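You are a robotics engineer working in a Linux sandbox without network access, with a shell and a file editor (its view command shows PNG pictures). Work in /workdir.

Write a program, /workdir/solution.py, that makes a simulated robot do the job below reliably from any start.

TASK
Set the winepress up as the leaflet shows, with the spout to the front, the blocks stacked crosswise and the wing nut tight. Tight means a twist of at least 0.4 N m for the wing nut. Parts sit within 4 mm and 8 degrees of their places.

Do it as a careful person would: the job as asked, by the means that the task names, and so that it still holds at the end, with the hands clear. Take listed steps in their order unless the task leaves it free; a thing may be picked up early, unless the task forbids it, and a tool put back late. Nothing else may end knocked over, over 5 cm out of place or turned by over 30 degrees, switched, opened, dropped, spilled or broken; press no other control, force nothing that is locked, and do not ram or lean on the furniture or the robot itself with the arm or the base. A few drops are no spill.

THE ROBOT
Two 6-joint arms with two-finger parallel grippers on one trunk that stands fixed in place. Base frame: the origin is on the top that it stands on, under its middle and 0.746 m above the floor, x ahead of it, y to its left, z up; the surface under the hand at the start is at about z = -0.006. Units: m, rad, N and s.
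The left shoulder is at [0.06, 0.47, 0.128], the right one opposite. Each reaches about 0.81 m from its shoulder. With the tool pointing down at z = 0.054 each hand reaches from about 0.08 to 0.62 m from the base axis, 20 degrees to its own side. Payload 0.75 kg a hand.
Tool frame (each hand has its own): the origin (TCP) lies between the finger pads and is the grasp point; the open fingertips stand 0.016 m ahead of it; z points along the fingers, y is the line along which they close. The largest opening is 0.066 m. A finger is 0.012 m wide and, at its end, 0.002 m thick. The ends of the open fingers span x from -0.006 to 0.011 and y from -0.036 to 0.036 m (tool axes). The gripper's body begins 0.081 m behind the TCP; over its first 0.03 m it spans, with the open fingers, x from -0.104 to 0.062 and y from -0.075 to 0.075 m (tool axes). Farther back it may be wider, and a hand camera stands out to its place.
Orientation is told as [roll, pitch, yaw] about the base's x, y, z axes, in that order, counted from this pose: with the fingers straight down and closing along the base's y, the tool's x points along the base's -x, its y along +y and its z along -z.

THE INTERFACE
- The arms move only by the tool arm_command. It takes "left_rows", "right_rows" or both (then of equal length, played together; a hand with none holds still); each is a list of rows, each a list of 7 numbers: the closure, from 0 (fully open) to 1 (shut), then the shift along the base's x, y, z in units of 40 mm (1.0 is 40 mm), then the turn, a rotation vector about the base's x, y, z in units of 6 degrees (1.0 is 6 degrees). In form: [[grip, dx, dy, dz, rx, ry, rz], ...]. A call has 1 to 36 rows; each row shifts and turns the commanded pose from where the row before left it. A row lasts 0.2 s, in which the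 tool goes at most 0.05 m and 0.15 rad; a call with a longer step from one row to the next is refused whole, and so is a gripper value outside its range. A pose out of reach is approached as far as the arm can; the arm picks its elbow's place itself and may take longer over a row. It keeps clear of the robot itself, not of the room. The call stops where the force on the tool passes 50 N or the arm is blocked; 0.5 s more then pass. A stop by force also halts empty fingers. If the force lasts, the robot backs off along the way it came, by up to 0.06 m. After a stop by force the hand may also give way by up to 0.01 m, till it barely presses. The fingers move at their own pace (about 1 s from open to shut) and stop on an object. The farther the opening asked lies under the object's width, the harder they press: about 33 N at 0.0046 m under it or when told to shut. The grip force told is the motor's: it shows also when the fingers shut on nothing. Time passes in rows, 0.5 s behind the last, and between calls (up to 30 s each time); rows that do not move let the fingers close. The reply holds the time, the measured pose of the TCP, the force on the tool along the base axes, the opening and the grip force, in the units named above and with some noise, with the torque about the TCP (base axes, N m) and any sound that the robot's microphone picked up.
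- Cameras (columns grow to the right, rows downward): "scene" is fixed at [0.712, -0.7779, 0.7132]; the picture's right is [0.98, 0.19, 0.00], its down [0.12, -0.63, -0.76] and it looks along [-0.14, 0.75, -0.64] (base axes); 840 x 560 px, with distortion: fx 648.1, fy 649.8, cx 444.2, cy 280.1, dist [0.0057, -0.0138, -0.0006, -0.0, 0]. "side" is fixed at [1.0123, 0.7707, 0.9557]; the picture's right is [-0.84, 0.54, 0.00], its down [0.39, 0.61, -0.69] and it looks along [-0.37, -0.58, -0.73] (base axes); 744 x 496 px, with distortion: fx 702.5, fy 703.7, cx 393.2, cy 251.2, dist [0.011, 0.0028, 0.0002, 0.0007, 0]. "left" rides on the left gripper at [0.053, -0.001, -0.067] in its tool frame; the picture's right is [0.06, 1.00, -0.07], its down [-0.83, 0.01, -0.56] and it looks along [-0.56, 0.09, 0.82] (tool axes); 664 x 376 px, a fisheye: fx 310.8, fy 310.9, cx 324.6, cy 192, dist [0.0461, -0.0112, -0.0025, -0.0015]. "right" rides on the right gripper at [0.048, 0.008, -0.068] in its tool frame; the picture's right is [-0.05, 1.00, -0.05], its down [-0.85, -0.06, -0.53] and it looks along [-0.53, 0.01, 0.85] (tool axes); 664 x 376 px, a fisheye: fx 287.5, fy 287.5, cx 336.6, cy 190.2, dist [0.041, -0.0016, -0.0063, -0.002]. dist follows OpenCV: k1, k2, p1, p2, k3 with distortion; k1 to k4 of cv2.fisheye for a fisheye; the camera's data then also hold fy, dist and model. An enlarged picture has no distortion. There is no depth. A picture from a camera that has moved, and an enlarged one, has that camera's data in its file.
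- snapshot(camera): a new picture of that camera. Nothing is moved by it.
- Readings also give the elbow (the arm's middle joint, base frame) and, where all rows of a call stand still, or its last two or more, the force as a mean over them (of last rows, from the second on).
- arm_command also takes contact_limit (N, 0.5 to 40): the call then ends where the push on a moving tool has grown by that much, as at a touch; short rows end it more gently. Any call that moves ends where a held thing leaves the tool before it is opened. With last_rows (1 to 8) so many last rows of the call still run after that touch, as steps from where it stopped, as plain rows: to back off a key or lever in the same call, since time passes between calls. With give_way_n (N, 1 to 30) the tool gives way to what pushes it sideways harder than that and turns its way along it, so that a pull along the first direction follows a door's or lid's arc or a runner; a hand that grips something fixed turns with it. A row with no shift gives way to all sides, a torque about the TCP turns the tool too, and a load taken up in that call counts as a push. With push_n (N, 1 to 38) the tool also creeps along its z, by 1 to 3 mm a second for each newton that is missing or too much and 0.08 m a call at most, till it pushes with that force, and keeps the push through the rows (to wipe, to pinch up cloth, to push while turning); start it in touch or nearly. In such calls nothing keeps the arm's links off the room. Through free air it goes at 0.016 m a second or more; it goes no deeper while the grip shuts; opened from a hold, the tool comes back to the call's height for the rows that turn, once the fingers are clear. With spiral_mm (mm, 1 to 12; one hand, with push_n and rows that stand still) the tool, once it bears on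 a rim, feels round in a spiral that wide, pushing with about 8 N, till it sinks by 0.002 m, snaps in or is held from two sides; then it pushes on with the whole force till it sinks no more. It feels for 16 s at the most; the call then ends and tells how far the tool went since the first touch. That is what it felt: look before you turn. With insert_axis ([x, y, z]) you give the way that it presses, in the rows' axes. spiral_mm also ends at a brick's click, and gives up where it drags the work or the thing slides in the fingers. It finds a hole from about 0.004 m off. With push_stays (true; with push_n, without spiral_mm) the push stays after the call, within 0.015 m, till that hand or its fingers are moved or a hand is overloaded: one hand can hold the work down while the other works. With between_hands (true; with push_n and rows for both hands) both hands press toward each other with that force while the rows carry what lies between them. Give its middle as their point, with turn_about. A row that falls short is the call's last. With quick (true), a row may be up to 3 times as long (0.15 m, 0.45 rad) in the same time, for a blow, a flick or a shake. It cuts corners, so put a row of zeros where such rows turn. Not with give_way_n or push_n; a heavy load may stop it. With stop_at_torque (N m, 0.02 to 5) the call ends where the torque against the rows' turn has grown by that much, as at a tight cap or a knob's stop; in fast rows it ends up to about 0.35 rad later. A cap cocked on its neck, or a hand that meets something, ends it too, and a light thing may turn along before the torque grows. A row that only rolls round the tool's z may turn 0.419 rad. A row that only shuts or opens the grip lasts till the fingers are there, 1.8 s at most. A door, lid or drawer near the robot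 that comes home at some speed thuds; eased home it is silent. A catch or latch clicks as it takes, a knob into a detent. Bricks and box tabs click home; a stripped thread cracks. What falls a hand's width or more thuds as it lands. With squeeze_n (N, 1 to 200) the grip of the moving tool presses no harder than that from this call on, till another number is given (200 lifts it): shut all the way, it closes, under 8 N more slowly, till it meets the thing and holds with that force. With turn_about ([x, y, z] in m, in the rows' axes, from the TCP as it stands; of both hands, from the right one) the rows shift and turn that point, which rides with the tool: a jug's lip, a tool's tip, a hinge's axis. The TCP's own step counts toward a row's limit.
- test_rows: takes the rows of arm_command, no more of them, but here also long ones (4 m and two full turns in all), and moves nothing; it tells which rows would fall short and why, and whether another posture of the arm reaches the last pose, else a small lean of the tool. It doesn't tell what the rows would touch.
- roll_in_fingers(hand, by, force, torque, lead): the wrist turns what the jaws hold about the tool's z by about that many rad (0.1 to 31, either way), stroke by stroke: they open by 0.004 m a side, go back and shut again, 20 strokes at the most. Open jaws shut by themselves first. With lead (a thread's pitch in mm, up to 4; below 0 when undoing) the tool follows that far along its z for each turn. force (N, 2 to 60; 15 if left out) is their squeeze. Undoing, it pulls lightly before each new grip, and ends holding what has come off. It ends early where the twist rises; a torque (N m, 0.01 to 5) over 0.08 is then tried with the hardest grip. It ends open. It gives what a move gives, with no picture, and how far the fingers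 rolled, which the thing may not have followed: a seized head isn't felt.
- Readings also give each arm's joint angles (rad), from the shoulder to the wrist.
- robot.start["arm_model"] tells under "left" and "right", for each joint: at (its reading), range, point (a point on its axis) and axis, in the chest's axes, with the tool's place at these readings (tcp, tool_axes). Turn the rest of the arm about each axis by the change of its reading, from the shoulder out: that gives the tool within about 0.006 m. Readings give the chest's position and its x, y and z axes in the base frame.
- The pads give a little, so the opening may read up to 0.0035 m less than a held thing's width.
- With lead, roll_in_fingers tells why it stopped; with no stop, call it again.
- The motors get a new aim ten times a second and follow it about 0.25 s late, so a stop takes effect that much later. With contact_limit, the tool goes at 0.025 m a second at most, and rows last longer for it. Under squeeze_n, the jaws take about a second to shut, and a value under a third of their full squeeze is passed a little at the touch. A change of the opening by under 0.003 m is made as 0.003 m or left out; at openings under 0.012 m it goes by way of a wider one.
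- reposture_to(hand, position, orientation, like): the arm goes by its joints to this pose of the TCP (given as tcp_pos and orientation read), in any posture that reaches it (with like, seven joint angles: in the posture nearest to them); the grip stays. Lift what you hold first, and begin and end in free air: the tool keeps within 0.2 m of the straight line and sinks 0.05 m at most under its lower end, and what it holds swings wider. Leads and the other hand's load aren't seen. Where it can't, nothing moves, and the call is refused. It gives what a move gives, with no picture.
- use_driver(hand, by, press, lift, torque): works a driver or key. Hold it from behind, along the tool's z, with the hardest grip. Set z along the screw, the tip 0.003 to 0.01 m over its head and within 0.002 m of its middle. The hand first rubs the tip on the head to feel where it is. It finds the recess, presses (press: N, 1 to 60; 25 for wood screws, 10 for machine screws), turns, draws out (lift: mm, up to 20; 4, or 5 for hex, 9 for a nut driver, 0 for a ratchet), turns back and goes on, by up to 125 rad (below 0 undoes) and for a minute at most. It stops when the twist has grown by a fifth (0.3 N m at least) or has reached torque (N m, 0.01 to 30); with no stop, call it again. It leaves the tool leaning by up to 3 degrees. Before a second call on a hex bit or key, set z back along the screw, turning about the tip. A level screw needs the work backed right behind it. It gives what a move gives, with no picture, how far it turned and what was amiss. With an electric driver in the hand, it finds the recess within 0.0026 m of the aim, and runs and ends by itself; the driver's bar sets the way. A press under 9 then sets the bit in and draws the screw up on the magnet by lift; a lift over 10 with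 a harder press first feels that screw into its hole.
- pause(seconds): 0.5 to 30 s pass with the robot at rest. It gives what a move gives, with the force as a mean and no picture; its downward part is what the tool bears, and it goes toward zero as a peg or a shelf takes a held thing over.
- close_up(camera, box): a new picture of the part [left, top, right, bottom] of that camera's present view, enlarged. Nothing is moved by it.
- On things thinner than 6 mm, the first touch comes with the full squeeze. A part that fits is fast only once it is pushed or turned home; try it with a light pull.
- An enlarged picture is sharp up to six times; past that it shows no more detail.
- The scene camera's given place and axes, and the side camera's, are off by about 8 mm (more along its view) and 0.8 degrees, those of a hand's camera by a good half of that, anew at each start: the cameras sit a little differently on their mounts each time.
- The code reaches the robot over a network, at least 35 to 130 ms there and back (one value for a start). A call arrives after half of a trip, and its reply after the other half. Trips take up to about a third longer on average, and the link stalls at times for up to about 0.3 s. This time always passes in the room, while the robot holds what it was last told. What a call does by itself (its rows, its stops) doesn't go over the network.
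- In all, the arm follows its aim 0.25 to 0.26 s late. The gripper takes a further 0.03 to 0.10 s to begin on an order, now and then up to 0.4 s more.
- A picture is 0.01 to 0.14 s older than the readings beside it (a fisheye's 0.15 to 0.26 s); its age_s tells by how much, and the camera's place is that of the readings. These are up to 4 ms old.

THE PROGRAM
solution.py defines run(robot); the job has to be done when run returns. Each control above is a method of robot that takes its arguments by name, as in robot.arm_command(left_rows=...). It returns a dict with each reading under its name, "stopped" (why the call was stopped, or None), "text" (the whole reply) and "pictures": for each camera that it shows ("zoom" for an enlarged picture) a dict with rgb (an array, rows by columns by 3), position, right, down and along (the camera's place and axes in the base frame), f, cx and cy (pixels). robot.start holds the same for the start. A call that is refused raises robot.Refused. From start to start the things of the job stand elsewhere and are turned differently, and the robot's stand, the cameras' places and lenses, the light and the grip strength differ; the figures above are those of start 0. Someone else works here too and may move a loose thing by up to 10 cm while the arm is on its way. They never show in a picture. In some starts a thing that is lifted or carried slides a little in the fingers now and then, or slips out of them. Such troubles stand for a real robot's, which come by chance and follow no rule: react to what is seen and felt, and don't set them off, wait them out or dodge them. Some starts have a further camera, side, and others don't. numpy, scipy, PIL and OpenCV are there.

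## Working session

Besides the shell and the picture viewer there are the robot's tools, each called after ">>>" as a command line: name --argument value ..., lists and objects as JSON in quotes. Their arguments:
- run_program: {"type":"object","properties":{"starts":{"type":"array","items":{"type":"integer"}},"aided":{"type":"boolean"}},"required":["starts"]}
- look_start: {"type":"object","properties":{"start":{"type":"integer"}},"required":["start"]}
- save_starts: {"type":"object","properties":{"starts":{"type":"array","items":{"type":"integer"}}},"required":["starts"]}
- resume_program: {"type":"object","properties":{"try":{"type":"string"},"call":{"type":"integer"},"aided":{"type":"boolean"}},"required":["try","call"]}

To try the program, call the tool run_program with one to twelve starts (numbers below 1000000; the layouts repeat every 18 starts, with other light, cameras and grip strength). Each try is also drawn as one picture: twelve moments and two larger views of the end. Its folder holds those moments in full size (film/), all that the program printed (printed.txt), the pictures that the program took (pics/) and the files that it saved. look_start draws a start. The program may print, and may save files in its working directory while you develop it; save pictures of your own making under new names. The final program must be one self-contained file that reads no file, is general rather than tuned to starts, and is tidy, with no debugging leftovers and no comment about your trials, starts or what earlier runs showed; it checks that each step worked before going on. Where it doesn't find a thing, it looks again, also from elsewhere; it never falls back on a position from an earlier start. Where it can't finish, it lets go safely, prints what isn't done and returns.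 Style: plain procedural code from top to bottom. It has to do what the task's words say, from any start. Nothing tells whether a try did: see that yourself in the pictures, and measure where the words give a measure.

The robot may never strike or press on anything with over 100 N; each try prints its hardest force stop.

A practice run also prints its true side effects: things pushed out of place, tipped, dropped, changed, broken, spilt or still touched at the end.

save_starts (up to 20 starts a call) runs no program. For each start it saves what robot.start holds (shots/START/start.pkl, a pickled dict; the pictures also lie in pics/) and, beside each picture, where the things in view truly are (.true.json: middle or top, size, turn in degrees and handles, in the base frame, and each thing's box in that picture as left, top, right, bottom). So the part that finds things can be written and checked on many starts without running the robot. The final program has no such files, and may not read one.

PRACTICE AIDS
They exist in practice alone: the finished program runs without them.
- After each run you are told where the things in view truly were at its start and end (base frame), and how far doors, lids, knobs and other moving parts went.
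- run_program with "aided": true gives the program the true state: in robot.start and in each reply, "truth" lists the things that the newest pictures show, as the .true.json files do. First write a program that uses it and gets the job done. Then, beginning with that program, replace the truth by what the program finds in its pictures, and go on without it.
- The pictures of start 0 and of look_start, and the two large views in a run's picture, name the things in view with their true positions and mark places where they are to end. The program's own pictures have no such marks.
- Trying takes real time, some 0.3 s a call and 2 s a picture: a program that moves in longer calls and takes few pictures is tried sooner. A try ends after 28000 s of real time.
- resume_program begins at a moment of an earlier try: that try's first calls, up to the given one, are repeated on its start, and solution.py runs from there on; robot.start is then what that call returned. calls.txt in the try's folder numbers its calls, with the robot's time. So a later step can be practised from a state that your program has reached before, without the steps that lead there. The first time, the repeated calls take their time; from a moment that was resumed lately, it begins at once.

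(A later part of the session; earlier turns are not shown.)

>>> run_program --starts '[78,79,80,81,82,83,84,85,86,87,88,89]'

```text
start 78: the program ran to its end; ended at 1183 s after 689 calls; force stops 0; side effects: none; picture: runs/052_start78/film.png
truly, at the start (base frame, m): winepress stand middle [0.452, 0.033, 0.114], turned 104.0 degrees; juice pan middle [0.437, -0.166, 0.022], turned 8.0 degrees; pulp basket middle [0.435, 0.273, 0.045], turned -140.0 degrees; half moon board middle [0.438, -0.371, 0.018], turned -17.0 degrees; half moon board middle [0.593, -0.322, 0.023], turned 42.0 degrees; press block middle [0.592, 0.207, 0.018], turned 12.0 degrees; press block middle [0.548, 0.25, 0.018], turned 8.0 degrees; press block middle [0.573, 0.326, 0.018], turned 30.0 degrees; press block middle [0.573, 0.382, 0.018], turned 7.0 degrees; pressure plate middle [0.466, 0.421, 0.019], turned 150.0 degrees; wing nut middle [0.587, -0.068, 0.025], turned -174.0 degrees; winepress leaflet middle [0.193, 0.148, 0.129], turned 92.0 degrees; winepress work board middle [0.492, 0.053, 0.002], turned 90.0 degrees
truly, at the end (base frame, m): winepress stand middle [0.431, 0.04, 0.114], turned 101.0 degrees; juice pan middle [0.463, 0.046, 0.055], turned 101.0 degrees; pulp basket middle [0.45, 0.044, 0.083], turned 101.0 degrees; half moon board middle [0.454, 0.02, 0.117], turned -79.0 degrees; half moon board middle [0.444, 0.067, 0.117], turned 101.0 degrees; press block middle [0.428, 0.039, 0.142], turned -76.0 degrees; press block middle [0.471, 0.048, 0.142], turned -78.0 degrees; press block middle [0.444, 0.063, 0.161], turned 13.0 degrees; press block middle [0.453, 0.022, 0.161], turned -167.0 degrees; pressure plate middle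 [0.449, 0.043, 0.183], turned -169.0 degrees; wing nut middle [0.45, 0.044, 0.211], turned -22.0 degrees; winepress leaflet middle [0.193, 0.148, 0.129], turned 92.0 degrees; winepress work board middle [0.492, 0.054, 0.002], turned 90.0 degrees
The winepress is set up, and its wing nut took 0.74 N m.

start 79: the program ran to its end; ended at 1267 s after 751 calls; force stops 0; side effects: none; picture: runs/052_start79/film.png
truly, at the start (base frame, m): winepress stand middle [0.521, -0.056, 0.111], turned 172.0 degrees; juice pan middle [0.422, -0.236, 0.021], turned -108.0 degrees; pulp basket middle [0.405, 0.268, 0.044], turned -127.0 degrees; half moon board middle [0.606, -0.468, 0.017], turned 100.0 degrees; half moon board middle [0.429, -0.428, 0.022], turned -117.0 degrees; press block middle [0.566, 0.096, 0.017], turned -22.0 degrees; press block middle [0.589, 0.153, 0.017], turned 157.0 degrees; press block middle [0.577, 0.215, 0.017], turned -21.0 degrees; press block middle [0.594, 0.281, 0.017], turned 2.0 degrees; pressure plate middle [0.419, 0.398, 0.013], turned 98.0 degrees; wing nut middle [0.602, -0.252, 0.024], turned -169.0 degrees; winepress leaflet middle [0.206, -0.126, 0.129], turned 89.0 degrees; winepress work board middle [0.503, -0.041, 0.002], turned 87.0 degrees
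truly, at the end (base frame, m): winepress stand middle [0.443, 0.013, 0.111], turned -172.0 degrees; juice pan middle [0.439, 0.043, 0.054], turned -172.0 degrees; pulp basket middle [0.441, 0.03, 0.08], turned -172.0 degrees; half moon board middle [0.418, 0.028, 0.114], turned -172.0 degrees; half moon board middle [0.464, 0.035, 0.114], turned 7.0 degrees; press block middle [0.462, 0.035, 0.157], turned -81.0 degrees; press block middle [0.437, 0.052, 0.138], turned -172.0 degrees; press block middle [0.443, 0.01, 0.138], turned -171.0 degrees; press block middle [0.419, 0.027, 0.157], turned -81.0 degrees; pressure plate middle [0.441, 0.031, 0.178], turned 112.0 degrees; wing nut middle [0.441, 0.031, 0.206], turned 43.0 degrees; winepress leaflet middle [0.203, -0.125, 0.129], turned 89.0 degrees; winepress work board middle [0.502, -0.04, 0.002], turned 87.0 degrees
The winepress is set up, and its wing nut took 0.67 N m.

start 80: the program ran to its end; ended at 1285 s after 756 calls; force stops 0; side effects: none; picture: runs/052_start80/film.png
truly, at the start (base frame, m): winepress stand middle [0.452, -0.035, 0.11], turned 98.0 degrees; juice pan middle [0.475, -0.207, 0.019], turned -46.0 degrees; pulp basket middle [0.377, 0.213, 0.042], turned 76.0 degrees; half moon board middle [0.479, -0.347, 0.02], turned -164.0 degrees; half moon board middle [0.625, -0.33, 0.02], turned 36.0 degrees; press block middle [0.546, 0.136, 0.015], turned -10.0 degrees; press block middle [0.514, 0.206, 0.015], turned 27.0 degrees; press block middle [0.553, 0.259, 0.015], turned -4.0 degrees; press block middle [0.517, 0.3, 0.015], turned -167.0 degrees; pressure plate middle [0.381, 0.376, 0.017], turned -128.0 degrees; wing nut middle [0.604, -0.098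, 0.022], turned -136.0 degrees; winepress leaflet middle [0.172, -0.042, 0.126], turned 98.0 degrees; winepress work board middle [0.484, -0.006, 0.0], turned 96.0 degrees
truly, at the end (base frame, m): winepress stand middle [0.411, 0.028, 0.11], turned 103.0 degrees; juice pan middle [0.442, 0.036, 0.052], turned 102.0 degrees; pulp basket middle [0.428, 0.034, 0.079], turned 101.0 degrees; half moon board middle [0.434, 0.009, 0.113], turned -78.0 degrees; half moon board middle [0.424, 0.057, 0.113], turned 103.0 degrees; press block middle [0.407, 0.028, 0.137], turned -78.0 degrees; press block middle [0.449, 0.037, 0.137], turned -77.0 degrees; press block middle [0.423, 0.052, 0.156], turned 14.0 degrees; press block middle [0.433, 0.013, 0.156], turned 14.0 degrees; pressure plate middle [0.428, 0.032, 0.177], turned -100.0 degrees; wing nut middle [0.429, 0.032, 0.205], turned 44.0 degrees; winepress leaflet middle [0.172, -0.042, 0.126], turned 98.0 degrees; winepress work board middle [0.484, -0.004, 0.0], turned 96.0 degrees
The winepress is set up, and its wing nut took 0.75 N m.

start 81: the program ran to its end; ended at 1301 s after 797 calls; force stops 0; side effects: none; picture: runs/052_start81/film.png
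truly, at the start (base frame, m): winepress stand middle [0.451, -0.058, 0.112], turned 105.0 degrees; juice pan middle [0.463, -0.235, 0.022], turned -136.0 degrees; pulp basket middle [0.403, 0.158, 0.045], turned -93.0 degrees; half moon board middle [0.427, -0.408, 0.023], turned 55.0 degrees; half moon board middle [0.591, -0.281, 0.023], turned -162.0 degrees; press block middle [0.522, 0.101, 0.018], turned -38.0 degrees; press block middle [0.525, 0.174, 0.018], turned 8.0 degrees; press block middle [0.556, 0.221, 0.018], turned 158.0 degrees; press block middle [0.535, 0.292, 0.018], turned 142.0 degrees; pressure plate middle [0.319, 0.32, 0.019], turned 168.0 degrees; wing nut middle [0.596, -0.109, 0.025], turned -110.0 degrees; winepress leaflet middle [0.206, -0.112, 0.129], turned 90.0 degrees; winepress work board middle [0.49, -0.044, 0.002], turned 95.0 degrees
truly, at the end (base frame, m): winepress stand middle [0.426, -0.039, 0.112], turned 105.0 degrees; juice pan middle [0.455, -0.032, 0.055], turned 105.0 degrees; pulp basket middle [0.444, -0.035, 0.081], turned -75.0 degrees; half moon board middle [0.451, -0.057, 0.115], turned -75.0 degrees; half moon board middle [0.439, -0.011, 0.115], turned 104.0 degrees; press block middle [0.424, -0.041, 0.139], turned -76.0 degrees; press block middle [0.464, -0.029, 0.139], turned -74.0 degrees; press block middle [0.437, -0.013, 0.158], turned 16.0 degrees; press block middle [0.448, -0.054, 0.158], turned 16.0 degrees; pressure plate middle [0.443, -0.035, 0.179], turned 92.0 degrees; wing nut middle [0.443, -0.035, 0.207], turned -93.0 degrees; winepress leaflet middle [0.206, -0.112, 0.129], turned 90.0 degrees; winepress work board middle [0.489, -0.043, 0.002], turned 95.0 degrees
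The winepress is set up, and its wing nut took 0.71 N m.

start 82: the program ran to its end; ended at 1260 s after 736 calls; force stops 0; side effects: none; picture: runs/052_start82/film.png
truly, at the start (base frame, m): winepress stand middle [0.474, 0.101, 0.114], turned 98.0 degrees; juice pan middle [0.472, -0.122, 0.022], turned -122.0 degrees; pulp basket middle [0.39, 0.351, 0.045], turned 92.0 degrees; half moon board middle [0.457, -0.329, 0.017], turned -67.0 degrees; half moon board middle [0.628, -0.275, 0.023], turned 23.0 degrees; press block middle [0.576, 0.265, 0.018], turned 4.0 degrees; press block middle [0.586, 0.321, 0.018], turned -147.0 degrees; press block middle [0.582, 0.366, 0.018], turned 25.0 degrees; press block middle [0.54, 0.43, 0.018], turned 46.0 degrees; pressure plate middle [0.577, 0.512, 0.019], turned 167.0 degrees; wing nut middle [0.632, -0.082, 0.025], turned -5.0 degrees; winepress leaflet middle [0.192, 0.053, 0.129], turned 88.0 degrees; winepress work board middle [0.513, 0.106, 0.002], turned 94.0 degrees
truly, at the end (base frame, m): winepress stand middle [0.457, 0.065, 0.114], turned 92.0 degrees; juice pan middle [0.489, 0.066, 0.055], turned 92.0 degrees; pulp basket middle [0.476, 0.067, 0.082], turned 93.0 degrees; half moon board middle [0.476, 0.091, 0.116], turned 92.0 degrees; half moon board middle [0.477, 0.041, 0.116], turned -88.0 degrees; press block middle [0.499, 0.067, 0.141], turned -85.0 degrees; press block middle [0.455, 0.065, 0.141], turned 94.0 degrees; press block middle [0.475, 0.087, 0.16], turned 4.0 degrees; press block middle [0.478, 0.044, 0.16], turned 3.0 degrees; pressure plate middle [0.476, 0.065, 0.181], turned 46.0 degrees; wing nut middle [0.476, 0.066, 0.209], turned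 -129.0 degrees; winepress leaflet middle [0.192, 0.053, 0.129], turned 88.0 degrees; winepress work board middle [0.513, 0.106, 0.002], turned 94.0 degrees
The winepress is set up, and its wing nut took 0.78 N m.

start 83: the program ran to its end; ended at 1104 s after 664 calls; force stops 0; side effects: none; picture: runs/052_start83/film.png
truly, at the start (base frame, m): winepress stand middle [0.427, 0.027, 0.108], turned 75.0 degrees; juice pan middle [0.386, -0.165, 0.016], turned 160.0 degrees; pulp basket middle [0.409, 0.264, 0.039], turned 150.0 degrees; half moon board middle [0.415, -0.376, 0.015], turned -18.0 degrees; half moon board middle [0.59, -0.267, 0.017], turned 25.0 degrees; press block middle [0.549, 0.196, 0.012], turned 7.0 degrees; press block middle [0.54, 0.257, 0.012], turned -178.0 degrees; press block middle [0.572, 0.296, 0.012], turned 5.0 degrees; press block middle [0.536, 0.366, 0.012], turned 11.0 degrees; pressure plate middle [0.402, 0.426, 0.014], turned -92.0 degrees; wing nut middle [0.574, -0.066, 0.019], turned -174.0 degrees; winepress leaflet middle [0.186, -0.035, 0.123], turned 90.0 degrees; winepress work board middle [0.481, 0.038, -0.003], turned 88.0 degrees
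truly, at the end (base frame, m): winepress stand middle [0.427, 0.027, 0.108], turned 74.0 degrees; juice pan middle [0.458, 0.018, 0.05], turned 75.0 degrees; pulp basket middle [0.445, 0.023, 0.077], turned 74.0 degrees; half moon board middle [0.452, 0.044, 0.111], turned 73.0 degrees; half moon board middle [0.438, -0.001, 0.111], turned -106.0 degrees; press block middle [0.424, 0.027, 0.135], turned -105.0 degrees; press block middle [0.467, 0.018, 0.135], turned 75.0 degrees; press block middle [0.44, 0.001, 0.155], turned -15.0 degrees; press block middle [0.451, 0.042, 0.155], turned -15.0 degrees; pressure plate middle [0.445, 0.022, 0.176], turned 144.0 degrees; wing nut middle [0.445, 0.022, 0.204], turned 149.0 degrees; winepress leaflet middle [0.186, -0.035, 0.123], turned 90.0 degrees; winepress work board middle [0.481, 0.038, -0.003], turned 88.0 degrees
The winepress is set up, and its wing nut took 0.73 N m.

start 84: the program ran to its end; ended at 1391 s after 807 calls; force stops 0; side effects: none; picture: runs/052_start84/film.png
truly, at the start (base frame, m): winepress stand middle [0.554, -0.023, 0.11], turned -107.0 degrees; juice pan middle [0.403, -0.363, 0.02], turned 12.0 degrees; pulp basket middle [0.451, 0.172, 0.043], turned -88.0 degrees; half moon board middle [0.631, -0.229, 0.021], turned 155.0 degrees; half moon board middle [0.58, -0.422, 0.017], turned -29.0 degrees; press block middle [0.615, 0.153, 0.017], turned 11.0 degrees; press block middle [0.565, 0.229, 0.017], turned 5.0 degrees; press block middle [0.576, 0.267, 0.017], turned 4.0 degrees; press block middle [0.571, 0.322, 0.017], turned 147.0 degrees; pressure plate middle [0.445, 0.368, 0.018], turned 158.0 degrees; wing nut middle [0.641, -0.127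, 0.023], turned 120.0 degrees; yellow t-shirt middle [0.382, 0.719, 0.027], its own corners (two of the hem, then the upper outer ends) [[0.46, 0.73, -0.003], [0.389, 0.716, -0.003], [0.325, 0.813, -0.004], [0.442, 0.646, -0.004]], the middle of its top edge [0.297, 0.735, 0.0], 21% lying open; winepress leaflet middle [0.2, -0.045, 0.128], turned 89.0 degrees; winepress work board middle [0.526, -0.003, 0.001], turned 94.0 degrees
truly, at the end (base frame, m): winepress stand middle [0.49, -0.02, 0.11], turned -110.0 degrees; juice pan middle [0.462, -0.009, 0.053], turned -111.0 degrees; pulp basket middle [0.473, -0.013, 0.079], turned 71.0 degrees; half moon board middle [0.464, -0.034, 0.112], turned -111.0 degrees; half moon board middle [0.481, 0.01, 0.112], turned 69.0 degrees; press block middle [0.453, -0.004, 0.136], turned -108.0 degrees; press block middle [0.492, -0.019, 0.136], turned -109.0 degrees; press block middle [0.466, -0.033, 0.155], turned -19.0 degrees; press block middle [0.48, 0.007, 0.155], turned 161.0 degrees; pressure plate middle [0.474, -0.012, 0.175], turned 61.0 degrees; wing nut middle [0.473, -0.013, 0.202], turned -172.0 degrees; winepress leaflet middle [0.2, -0.045, 0.128], turned 89.0 degrees; winepress work board middle [0.523, -0.002, 0.001], turned 94.0 degrees
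The winepress is set up, and its wing nut took 0.80 N m.

start 85: the program ran to its end; ended at 1290 s after 728 calls; force stops 0; side effects: none; picture: runs/052_start85/film.png
truly, at the start (base frame, m): winepress stand middle [0.554, 0.061, 0.115], turned -18.0 degrees; juice pan middle [0.456, -0.177, 0.025], turned -79.0 degrees; pulp basket middle [0.476, 0.231, 0.048], turned 43.0 degrees; half moon board middle [0.442, -0.322, 0.026], turned -58.0 degrees; half moon board middle [0.541, -0.36, 0.026], turned 6.0 degrees; press block middle [0.625, 0.187, 0.021], turned 25.0 degrees; press block middle [0.597, 0.217, 0.021], turned 20.0 degrees; press block middle [0.611, 0.292, 0.021], turned -158.0 degrees; press block middle [0.612, 0.354, 0.021], turned -13.0 degrees; pressure plate middle [0.486, 0.407, 0.023], turned -45.0 degrees; wing nut middle [0.623, -0.176, 0.028], turned -1.0 degrees; yellow t-shirt middle [0.49, 0.779, 0.032], its own corners (two of the hem, then the upper outer ends) [[0.57, 0.778, 0.001], [0.497, 0.774, 0.001], [0.448, 0.88, 0.001], [0.54, 0.698, 0.001]], the middle of its top edge [0.409, 0.807, 0.005], 21% lying open
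truly, at the end (base frame, m): winepress stand middle [0.486, 0.084, 0.115], turned -18.0 degrees; juice pan middle [0.477, 0.055, 0.058], turned -18.0 degrees; pulp basket middle [0.48, 0.067, 0.084], turned -19.0 degrees; half moon board middle [0.502, 0.061, 0.117], turned -18.0 degrees; half moon board middle [0.458, 0.075, 0.117], turned 162.0 degrees; press block middle [0.486, 0.087, 0.141], turned -18.0 degrees; press block middle [0.473, 0.047, 0.141], turned -17.0 degrees; press block middle [0.461, 0.074, 0.16], turned 72.0 degrees; press block middle [0.501, 0.06, 0.16], turned -108.0 degrees; pressure plate middle [0.481, 0.066, 0.181], turned -19.0 degrees; wing nut middle [0.48, 0.067, 0.209], turned -72.0 degrees; winepress leaflet middle [0.228, 0.121, 0.132], turned 82.0 degrees; winepress work board middle [0.528, 0.033, 0.006], turned 85.0 degrees
Mishap: the pan is not where it was.
The winepress is set up, and its wing nut took 0.76 N m.

start 86: the program ran to its end; ended at 1225 s after 708 calls; force stops 0; side effects: none; picture: runs/052_start86/film.png
truly, at the start (base frame, m): winepress stand middle [0.541, 0.032, 0.106], turned -22.0 degrees; juice pan middle [0.455, -0.157, 0.018], turned -124.0 degrees; pulp basket middle [0.394, 0.242, 0.04], turned -166.0 degrees; half moon board middle [0.433, -0.355, 0.019], turned -144.0 degrees; half moon board middle [0.525, -0.336, 0.019], turned -156.0 degrees; press block middle [0.536, 0.204, 0.014], turned 170.0 degrees; press block middle [0.543, 0.262, 0.014], turned -147.0 degrees; press block middle [0.545, 0.318, 0.014], turned 36.0 degrees; press block middle [0.524, 0.375, 0.014], turned -5.0 degrees; pressure plate middle [0.396, 0.465, 0.01], turned 24.0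 degrees; wing nut middle [0.583, -0.167, 0.02], turned 115.0 degrees; winepress leaflet middle [0.176, 0.041, 0.126], turned 94.0 degrees; winepress work board middle [0.477, 0.041, -0.001], turned 93.0 degrees
truly, at the end (base frame, m): winepress stand middle [0.459, 0.05, 0.106], turned -27.0 degrees; juice pan middle [0.445, 0.023, 0.05], turned -27.0 degrees; pulp basket middle [0.451, 0.034, 0.076], turned 151.0 degrees; half moon board middle [0.43, 0.046, 0.109], turned 153.0 degrees; half moon board middle [0.472, 0.025, 0.109], turned -28.0 degrees; press block middle [0.461, 0.053, 0.132], turned 154.0 degrees; press block middle [0.441, 0.014, 0.132], turned 152.0 degrees; press block middle [0.433, 0.043, 0.151], turned -118.0 degrees; press block middle [0.471, 0.023, 0.151], turned -118.0 degrees; pressure plate middle [0.452, 0.034, 0.172], turned -109.0 degrees; wing nut middle [0.451, 0.034, 0.199], turned -93.0 degrees; winepress leaflet middle [0.176, 0.041, 0.126], turned 94.0 degrees; winepress work board middle [0.477, 0.041, -0.001], turned 93.0 degrees
The winepress is set up, and its wing nut took 0.79 N m.

start 87: the program ran to its end; ended at 1273 s after 796 calls; force stops 0; side effects: none; picture: runs/052_start87/film.png
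truly, at the start (base frame, m): winepress stand middle [0.477, 0.055, 0.114], turned 94.0 degrees; juice pan middle [0.499, -0.132, 0.023], turned 87.0 degrees; pulp basket middle [0.401, 0.252, 0.046], turned -171.0 degrees; half moon board middle [0.462, -0.336, 0.024], turned 77.0 degrees; half moon board middle [0.614, -0.3, 0.024], turned 90.0 degrees; press block middle [0.546, 0.208, 0.019], turned 8.0 degrees; press block middle [0.53, 0.264, 0.019], turned -151.0 degrees; press block middle [0.532, 0.326, 0.019], turned 16.0 degrees; press block middle [0.544, 0.389, 0.019], turned -170.0 degrees; pressure plate middle [0.307, 0.436, 0.018], turned 66.0 degrees; wing nut middle [0.654, -0.037, 0.026], turned -81.0 degrees; winepress leaflet middle [0.193, 0.063, 0.131], turned 93.0 degrees; winepress work board middle [0.515, 0.05, 0.004], turned 98.0 degrees
truly, at the end (base frame, m): winepress stand middle [0.463, 0.064, 0.114], turned 92.0 degrees; juice pan middle [0.494, 0.064, 0.056], turned 91.0 degrees; pulp basket middle [0.481, 0.065, 0.083], turned 92.0 degrees; half moon board middle [0.481, 0.088, 0.117], turned 92.0 degrees; half moon board middle [0.482, 0.04, 0.117], turned -89.0 degrees; press block middle [0.458, 0.064, 0.141], turned -90.0 degrees; press block middle [0.503, 0.065, 0.141], turned 92.0 degrees; press block middle [0.481, 0.086, 0.16], turned 2.0 degrees; press block middle [0.482, 0.043, 0.16], turned -179.0 degrees; pressure plate middle [0.481, 0.063, 0.181], turned -94.0 degrees; wing nut middle [0.482, 0.064, 0.209], turned -45.0 degrees; winepress leaflet middle [0.193, 0.063, 0.131], turned 93.0 degrees; winepress work board middle [0.515, 0.05, 0.004], turned 98.0 degrees
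Mishap: the right arm stopped: stopped in row 8 (right hand): the held thing left the tool; the commanded pose is now the measured one.
The winepress is set up, and its wing nut took 0.62 N m.

start 88: the program ran to its end; ended at 1302 s after 776 calls; force stops 0; side effects: none; picture: runs/052_start88/film.png
truly, at the start (base frame, m): winepress stand middle [0.448, -0.093, 0.111], turned 80.0 degrees; juice pan middle [0.459, -0.341, 0.022], turned 91.0 degrees; pulp basket middle [0.416, 0.119, 0.044], turned 40.0 degrees; half moon board middle [0.387, -0.491, 0.023], turned 132.0 degrees; half moon board middle [0.628, -0.445, 0.023], turned -160.0 degrees; press block middle [0.584, 0.051, 0.018], turned -9.0 degrees; press block middle [0.559, 0.113, 0.018], turned 16.0 degrees; press block middle [0.555, 0.177, 0.018], turned -170.0 degrees; press block middle [0.567, 0.229, 0.018], turned -156.0 degrees; pressure plate middle [0.379, 0.25, 0.02], turned -69.0 degrees; wing nut middle [0.575, -0.313, 0.025], turned 78.0 degrees; yellow t-shirt middle [0.423, 0.622, 0.029], its own corners (two of the hem, then the upper outer ends) [[0.502, 0.625, -0.002], [0.43, 0.618, -0.002], [0.376, 0.722, -0.002], [0.476, 0.544, -0.002]], the middle of its top edge [0.34, 0.646, 0.002], 21% lying open; winepress leaflet middle [0.202, -0.098, 0.13], turned 94.0 degrees; winepress work board middle [0.496, -0.11, 0.003], turned 89.0 degrees
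truly, at the end (base frame, m): winepress stand middle [0.42, -0.04, 0.111], turned 76.0 degrees; juice pan middle [0.449, -0.047, 0.054], turned 77.0 degrees; pulp basket middle [0.437, -0.044, 0.081], turned -104.0 degrees; half moon board middle [0.443, -0.021, 0.114], turned 76.0 degrees; half moon board middle [0.432, -0.067, 0.113], turned -104.0 degrees; press block middle [0.441, -0.026, 0.156], turned -17.0 degrees; press block middle [0.415, -0.039, 0.137], turned -110.0 degrees; press block middle [0.456, -0.051, 0.137], turned 75.0 degrees; press block middle [0.43, -0.066, 0.156], turned 163.0 degrees; pressure plate middle [0.437, -0.045, 0.177], turned -174.0 degrees; wing nut middle [0.438, -0.045, 0.204], turned -15.0 degrees; winepress leaflet middle [0.202, -0.098, 0.13], turned 94.0 degrees; winepress work board middle [0.494, -0.106, 0.003], turned 89.0 degrees
The winepress is set up, and its wing nut took 0.76 N m.

start 89: the program ran to its end; ended at 1682 s after 996 calls; force stops 0; side effects: none; picture: runs/052_start89/film.png
truly, at the start (base frame, m): winepress stand middle [0.567, 0.01, 0.114], turned -98.0 degrees; juice pan middle [0.472, -0.23, 0.022], turned 132.0 degrees; pulp basket middle [0.45, 0.27, 0.045], turned -81.0 degrees; half moon board middle [0.549, -0.335, 0.023], turned 94.0 degrees; half moon board middle [0.642, -0.389, 0.023], turned -163.0 degrees; press block middle [0.545, 0.197, 0.018], turned -180.0 degrees; press block middle [0.563, 0.243, 0.018], turned 7.0 degrees; press block middle [0.561, 0.29, 0.018], turned -162.0 degrees; press block middle [0.519, 0.357, 0.018], turned 42.0 degrees; pressure plate middle [0.457, 0.442, 0.016], turned 164.0 degrees; wing nut middle [0.619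, -0.171, 0.025], turned 95.0 degrees; yellow t-shirt middle [0.355, 0.734, 0.028], its own corners (two of the hem, then the upper outer ends) [[0.433, 0.745, -0.003], [0.362, 0.731, -0.003], [0.297, 0.828, -0.003], [0.416, 0.662, -0.003]], the middle of its top edge [0.269, 0.749, 0.001], 21% lying open; winepress leaflet middle [0.18, 0.015, 0.129], turned 97.0 degrees; winepress work board middle [0.503, 0.013, 0.002], turned 95.0 degrees
truly, at the end (base frame, m): winepress stand middle [0.466, 0.036, 0.114], turned -94.0 degrees; juice pan middle [0.435, 0.037, 0.055], turned -91.0 degrees; pulp basket middle [0.448, 0.037, 0.082], turned -94.0 degrees; half moon board middle [0.447, 0.013, 0.117], turned -94.0 degrees; half moon board middle [0.452, 0.062, 0.116], turned 85.0 degrees; press block middle [0.427, 0.04, 0.141], turned 86.0 degrees; press block middle [0.468, 0.037, 0.141], turned -94.0 degrees; press block middle [0.445, 0.015, 0.161], turned 175.0 degrees; press block middle [0.448, 0.058, 0.161], turned -4.0 degrees; pressure plate middle [0.446, 0.037, 0.182], turned -8.0 degrees; wing nut middle [0.447, 0.037, 0.21], turned 97.0 degrees; winepress leaflet middle [0.18, 0.015, 0.129], turned 97.0 degrees; winepress work board middle [0.502, 0.013, 0.002], turned 95.0 degrees
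Mishap: the fingers did not close on the moon.
Mishap: the fingers did not close on the moon.
Mishap: the fingers did not close on the moon.
Mishap: the fingers did not close on the moon.
Mishap: the fingers did not close on the moon.
Mishap: the fingers did not close on the moon.
The winepress is set up, and its wing nut took 0.64 N m.
```

```bash
cd /workdir && cat > tmp/ends.txt <<'EOF'
78: 0.431 0.04 0.114 101; 0.463 0.046 0.055 101; 0.45 0.044 0.083 101; 0.454 0.02 0.117 -79; 0.444 0.067 0.117 101; 0.428 0.039 0.142 -76; 0.471 0.048 0.142 -78; 0.444 0.063 0.161 13; 0.453 0.022 0.161 -167; 0.449 0.043 0.183 -169; 0.45 0.044 0.211 -22
79: 0.443 0.013 0.111 -172; 0.439 0.043 0.054 -172; 0.441 0.03 0.08 -172; 0.418 0.028 0.114 -172; 0.464 0.035 0.114 7; 0.462 0.035 0.157 -81; 0.437 0.052 0.138 -172; 0.443 0.01 0.138 -171; 0.419 0.027 0.157 -81; 0.441 0.031 0.178 112; 0.441 0.031 0.206 43
80: 0.411 0.028 0.11 103; 0.442 0.036 0.052 102; 0.428 0.034 0.079 101; 0.434 0.009 0.113 -78; 0.424 0.057 0.113 103; 0.407 0.028 0.137 -78; 0.449 0.037 0.137 -77; 0.423 0.052 0.156 14; 0.433 0.013 0.156 14; 0.428 0.032 0.177 -100; 0.429 0.032 0.205 44
81: 0.426 -0.039 0.112 105; 0.455 -0.032 0.055 105; 0.444 -0.035 0.081 -75; 0.451 -0.057 0.115 -75; 0.439 -0.011 0.115 104; 0.424 -0.041 0.139 -76; 0.464 -0.029 0.139 -74; 0.437 -0.013 0.158 16; 0.448 -0.054 0.158 16; 0.443 -0.035 0.179 92; 0.443 -0.035 0.207 -93
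82: 0.457 0.065 0.114 92; 0.489 0.066 0.055 92; 0.476 0.067 0.082 93; 0.476 0.091 0.116 92; 0.477 0.041 0.116 -88; 0.499 0.067 0.141 -85; 0.455 0.065 0.141 94; 0.475 0.087 0.16 4; 0.478 0.044 0.16 3; 0.476 0.065 0.181 46; 0.476 0.066 0.209 -129
83: 0.427 0.027 0.108 74; 0.458 0.018 0.05 75; 0.445 0.023 0.077 74; 0.452 0.044 0.111 73; 0.438 -0.001 0.111 -106; 0.424 0.027 0.135 -105; 0.467 0.018 0.135 75; 0.44 0.001 0.155 -15; 0.451 0.042 0.155 -15; 0.445 0.022 0.176 144; 0.445 0.022 0.204 149
84: 0.49 -0.02 0.11 -110; 0.462 -0.009 0.053 -111; 0.473 -0.013 0.079 71; 0.464 -0.034 0.112 -111; 0.481 0.01 0.112 69; 0.453 -0.004 0.136 -108; 0.492 -0.019 0.136 -109; 0.466 -0.033 0.155 -19; 0.48 0.007 0.155 161; 0.474 -0.012 0.175 61; 0.473 -0.013 0.202 -172
85: 0.486 0.084 0.115 -18; 0.477 0.055 0.058 -18; 0.48 0.067 0.084 -19; 0.502 0.061 0.117 -18; 0.458 0.075 0.117 162; 0.486 0.087 0.141 -18; 0.473 0.047 0.141 -17; 0.461 0.074 0.16 72; 0.501 0.06 0.16 -108; 0.481 0.066 0.181 -19; 0.48 0.067 0.209 -72
86: 0.459 0.05 0.106 -27; 0.445 0.023 0.05 -27; 0.451 0.034 0.076 151; 0.43 0.046 0.109 153; 0.472 0.025 0.109 -28; 0.461 0.053 0.132 154; 0.441 0.014 0.132 152; 0.433 0.043 0.151 -118; 0.471 0.023 0.151 -118; 0.452 0.034 0.172 -109; 0.451 0.034 0.199 -93
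87: 0.463 0.064 0.114 92; 0.494 0.064 0.056 91; 0.481 0.065 0.083 92; 0.481 0.088 0.117 92; 0.482 0.04 0.117 -89; 0.458 0.064 0.141 -90; 0.503 0.065 0.141 92; 0.481 0.086 0.16 2; 0.482 0.043 0.16 -179; 0.481 0.063 0.181 -94; 0.482 0.064 0.209 -45
88: 0.42 -0.04 0.111 76; 0.449 -0.047 0.054 77; 0.437 -0.044 0.081 -104; 0.443 -0.021 0.114 76; 0.432 -0.067 0.113 -104; 0.441 -0.026 0.156 -17; 0.415 -0.039 0.137 -110; 0.456 -0.051 0.137 75; 0.43 -0.066 0.156 163; 0.437 -0.045 0.177 -174; 0.438 -0.045 0.204 -15
89: 0.466 0.036 0.114 -94; 0.435 0.037 0.055 -91; 0.448 0.037 0.082 -94; 0.447 0.013 0.117 -94; 0.452 0.062 0.116 85; 0.427 0.04 0.141 86; 0.468 0.037 0.141 -94; 0.445 0.015 0.161 175; 0.448 0.058 0.161 -4; 0.446 0.037 0.182 -8; 0.447 0.037 0.21 97
EOF
python3 dev/jtext.py tmp/ends.txt; cat dev/judge.py | head -70; cat runs/052_start89/printed.txt runs/052_start87/printed.txt
```

```text
78 0.993 OK  pa 0.7 ba 0.8 mo 1.1 mo 0.5 lo 0.7/3 lo 0.5 up 2.6/2 up 0.9/2 pl 0.9 nu 0.5 gap -0.3
79 0.970 OK  pa 1.0 ba 1.5 mo 1.2 mo 0.5 lo 0.5 lo 0.7 up 1.4 up 0.9 pl 0.7 nu 0.7 gap 0.4
80 0.979 OK  pa 1.0 ba 2.2/2 mo 1.5 mo 0.7 lo 1.4 lo 1.2 up 2.0 up 2.2 pl 1.5 nu 0.3 gap 0.1
81 0.970 OK  pa 1.6 ba 0.8 mo 1.3 mo 1.0 lo 1.5 lo 0.6 up 1.5 up 1.7 pl 1.2 nu 1.2 gap 0.4
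82 0.984 OK  pa 0.8 ba 1.6 mo 1.8 mo 1.0 lo 0.9/2 lo 1.7/3 up 1.0/2 up 1.8 pl 1.3 nu 0.4 gap -0.0
83 0.984 OK  pa 0.8 ba 1.2 mo 1.1 mo 0.6 lo 0.9 lo 2.4 up 0.6 up 0.9 pl 0.2 nu 0.2 gap -0.0
84 0.956 OK  pa 1.0 ba 1.0 mo 2.0 mo 1.9 lo 2.1 lo 2.6/2 up 0.9 up 1.2 pl 2.4 nu 0.8 gap -0.2
85 0.965 OK  pa 0.8 ba 0.7 mo 2.1 mo 1.4 lo 1.2 lo 1.3 up 1.2 up 1.7 pl 1.2 nu 0.6 gap 0.5
86 0.951 OK  pa 0.4 ba 0.4/2 mo 1.9 mo 1.7 lo 1.0 lo 1.3 up 2.1 up 1.0 pl 1.3 nu 0.3 gap -0.1
87 0.974 OK  pa 1.2 ba 0.7 mo 0.6 mo 1.0 lo 2.2/2 lo 0.4 up 0.6 up 0.7 pl 1.8 nu 0.8 gap 0.2
88 0.956 OK  pa 1.0 ba 0.9 mo 0.9 mo 0.6 lo 2.4/6 lo 2.6 up 2.8/3 up 2.9/3 pl 0.9 nu 0.7 gap -0.2
89 0.993 OK  pa 1.5/3 ba 1.1 mo 1.6 mo 3.3 lo 1.6 lo 2.1 up 0.9 up 1.3 pl 1.4 nu 0.3 gap -0.3
# judge.py RUNPREFIX: true errors of the parts at the end (aided runs)
import sys,glob,pickle,re
exec(open('/workdir/dev/sol.py').read()); exec(open('/workdir/dev/tools.py').read())
_places=places
def places(step): return [[about(Z,-DEG*(step in('lower','upper')))@g for g in slot] for slot in _places(step)]   # the leaflet's own places, without the lead
def judge(things,s=None):
    T,s=true_poses(things,s); S=inverse(T['stand'][0]); o=[]; state['belief']={'size':[s]}; ok=True
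    for step in SEAT:
        what='block' if step in('lower','upper') else step; mid=np.array([v[1] for v in TRUE.values() if v[0]==what][0])*s/1e3
        for slot in places(step):
            c=[(norm((apply(S@p,mid)-apply(g,mid))*[1,1,what!='nut'])*1e3,abs(wrapped(heading(S@p)-heading(g)))/DEG*(what not in('nut','plate')),t) for k,(p,t) in T.items() if kind(k)==what for g in slot]
            d,a,t=min(c,key=lambda c:c[0]+c[1]) if c else (-1,0,0); bad=d>4 or a>8 or t>8; ok&=not bad
            o.append(f"{step[:2]} {d:.1f}"+(f'/{a:.0f}' if a>1.5 else '')+(f't{t}' if t else '')+'!'*int(bad))
    return ('OK  ' if ok else 'BAD ')+' '.join(o)+(' gap %.1f'%((T['nut'][0][2,3]-T['plate'][0][2,3]-.023*s)*1e3) if 'nut' in T and 'plate' in T else '')
if __name__=='__main__':
  for d in sorted(glob.glob(f'/workdir/runs/{sys.argv[1]}*')):
    best=[]
    for f in sorted(glob.glob(d+'/p*.pkl'))[-3:]:
        t=pickle.load(open(f,'rb'))['truth'] or []
        best+=[x for x in t if not any(x['name']==y['name'] and norm(np.subtract(x['centre'],y['centre']))<.004 for y in best)]
    print(d[14:],judge(best),open(d+'/log.txt').read().split()[-1]+'s')
Mishap: the fingers did not close on the moon.
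Mishap: the fingers did not close on the moon.
Mishap: the fingers did not close on the moon.
Mishap: the fingers did not close on the moon.
Mishap: the fingers did not close on the moon.
Mishap: the fingers did not close on the moon.
The winepress is set up, and its wing nut took 0.64 N m.
Mishap: the right arm stopped: stopped in row 8 (right hand): the held thing left the tool; the commanded pose is now the measured one.
The winepress is set up, and its wing nut took 0.62 N m.
```

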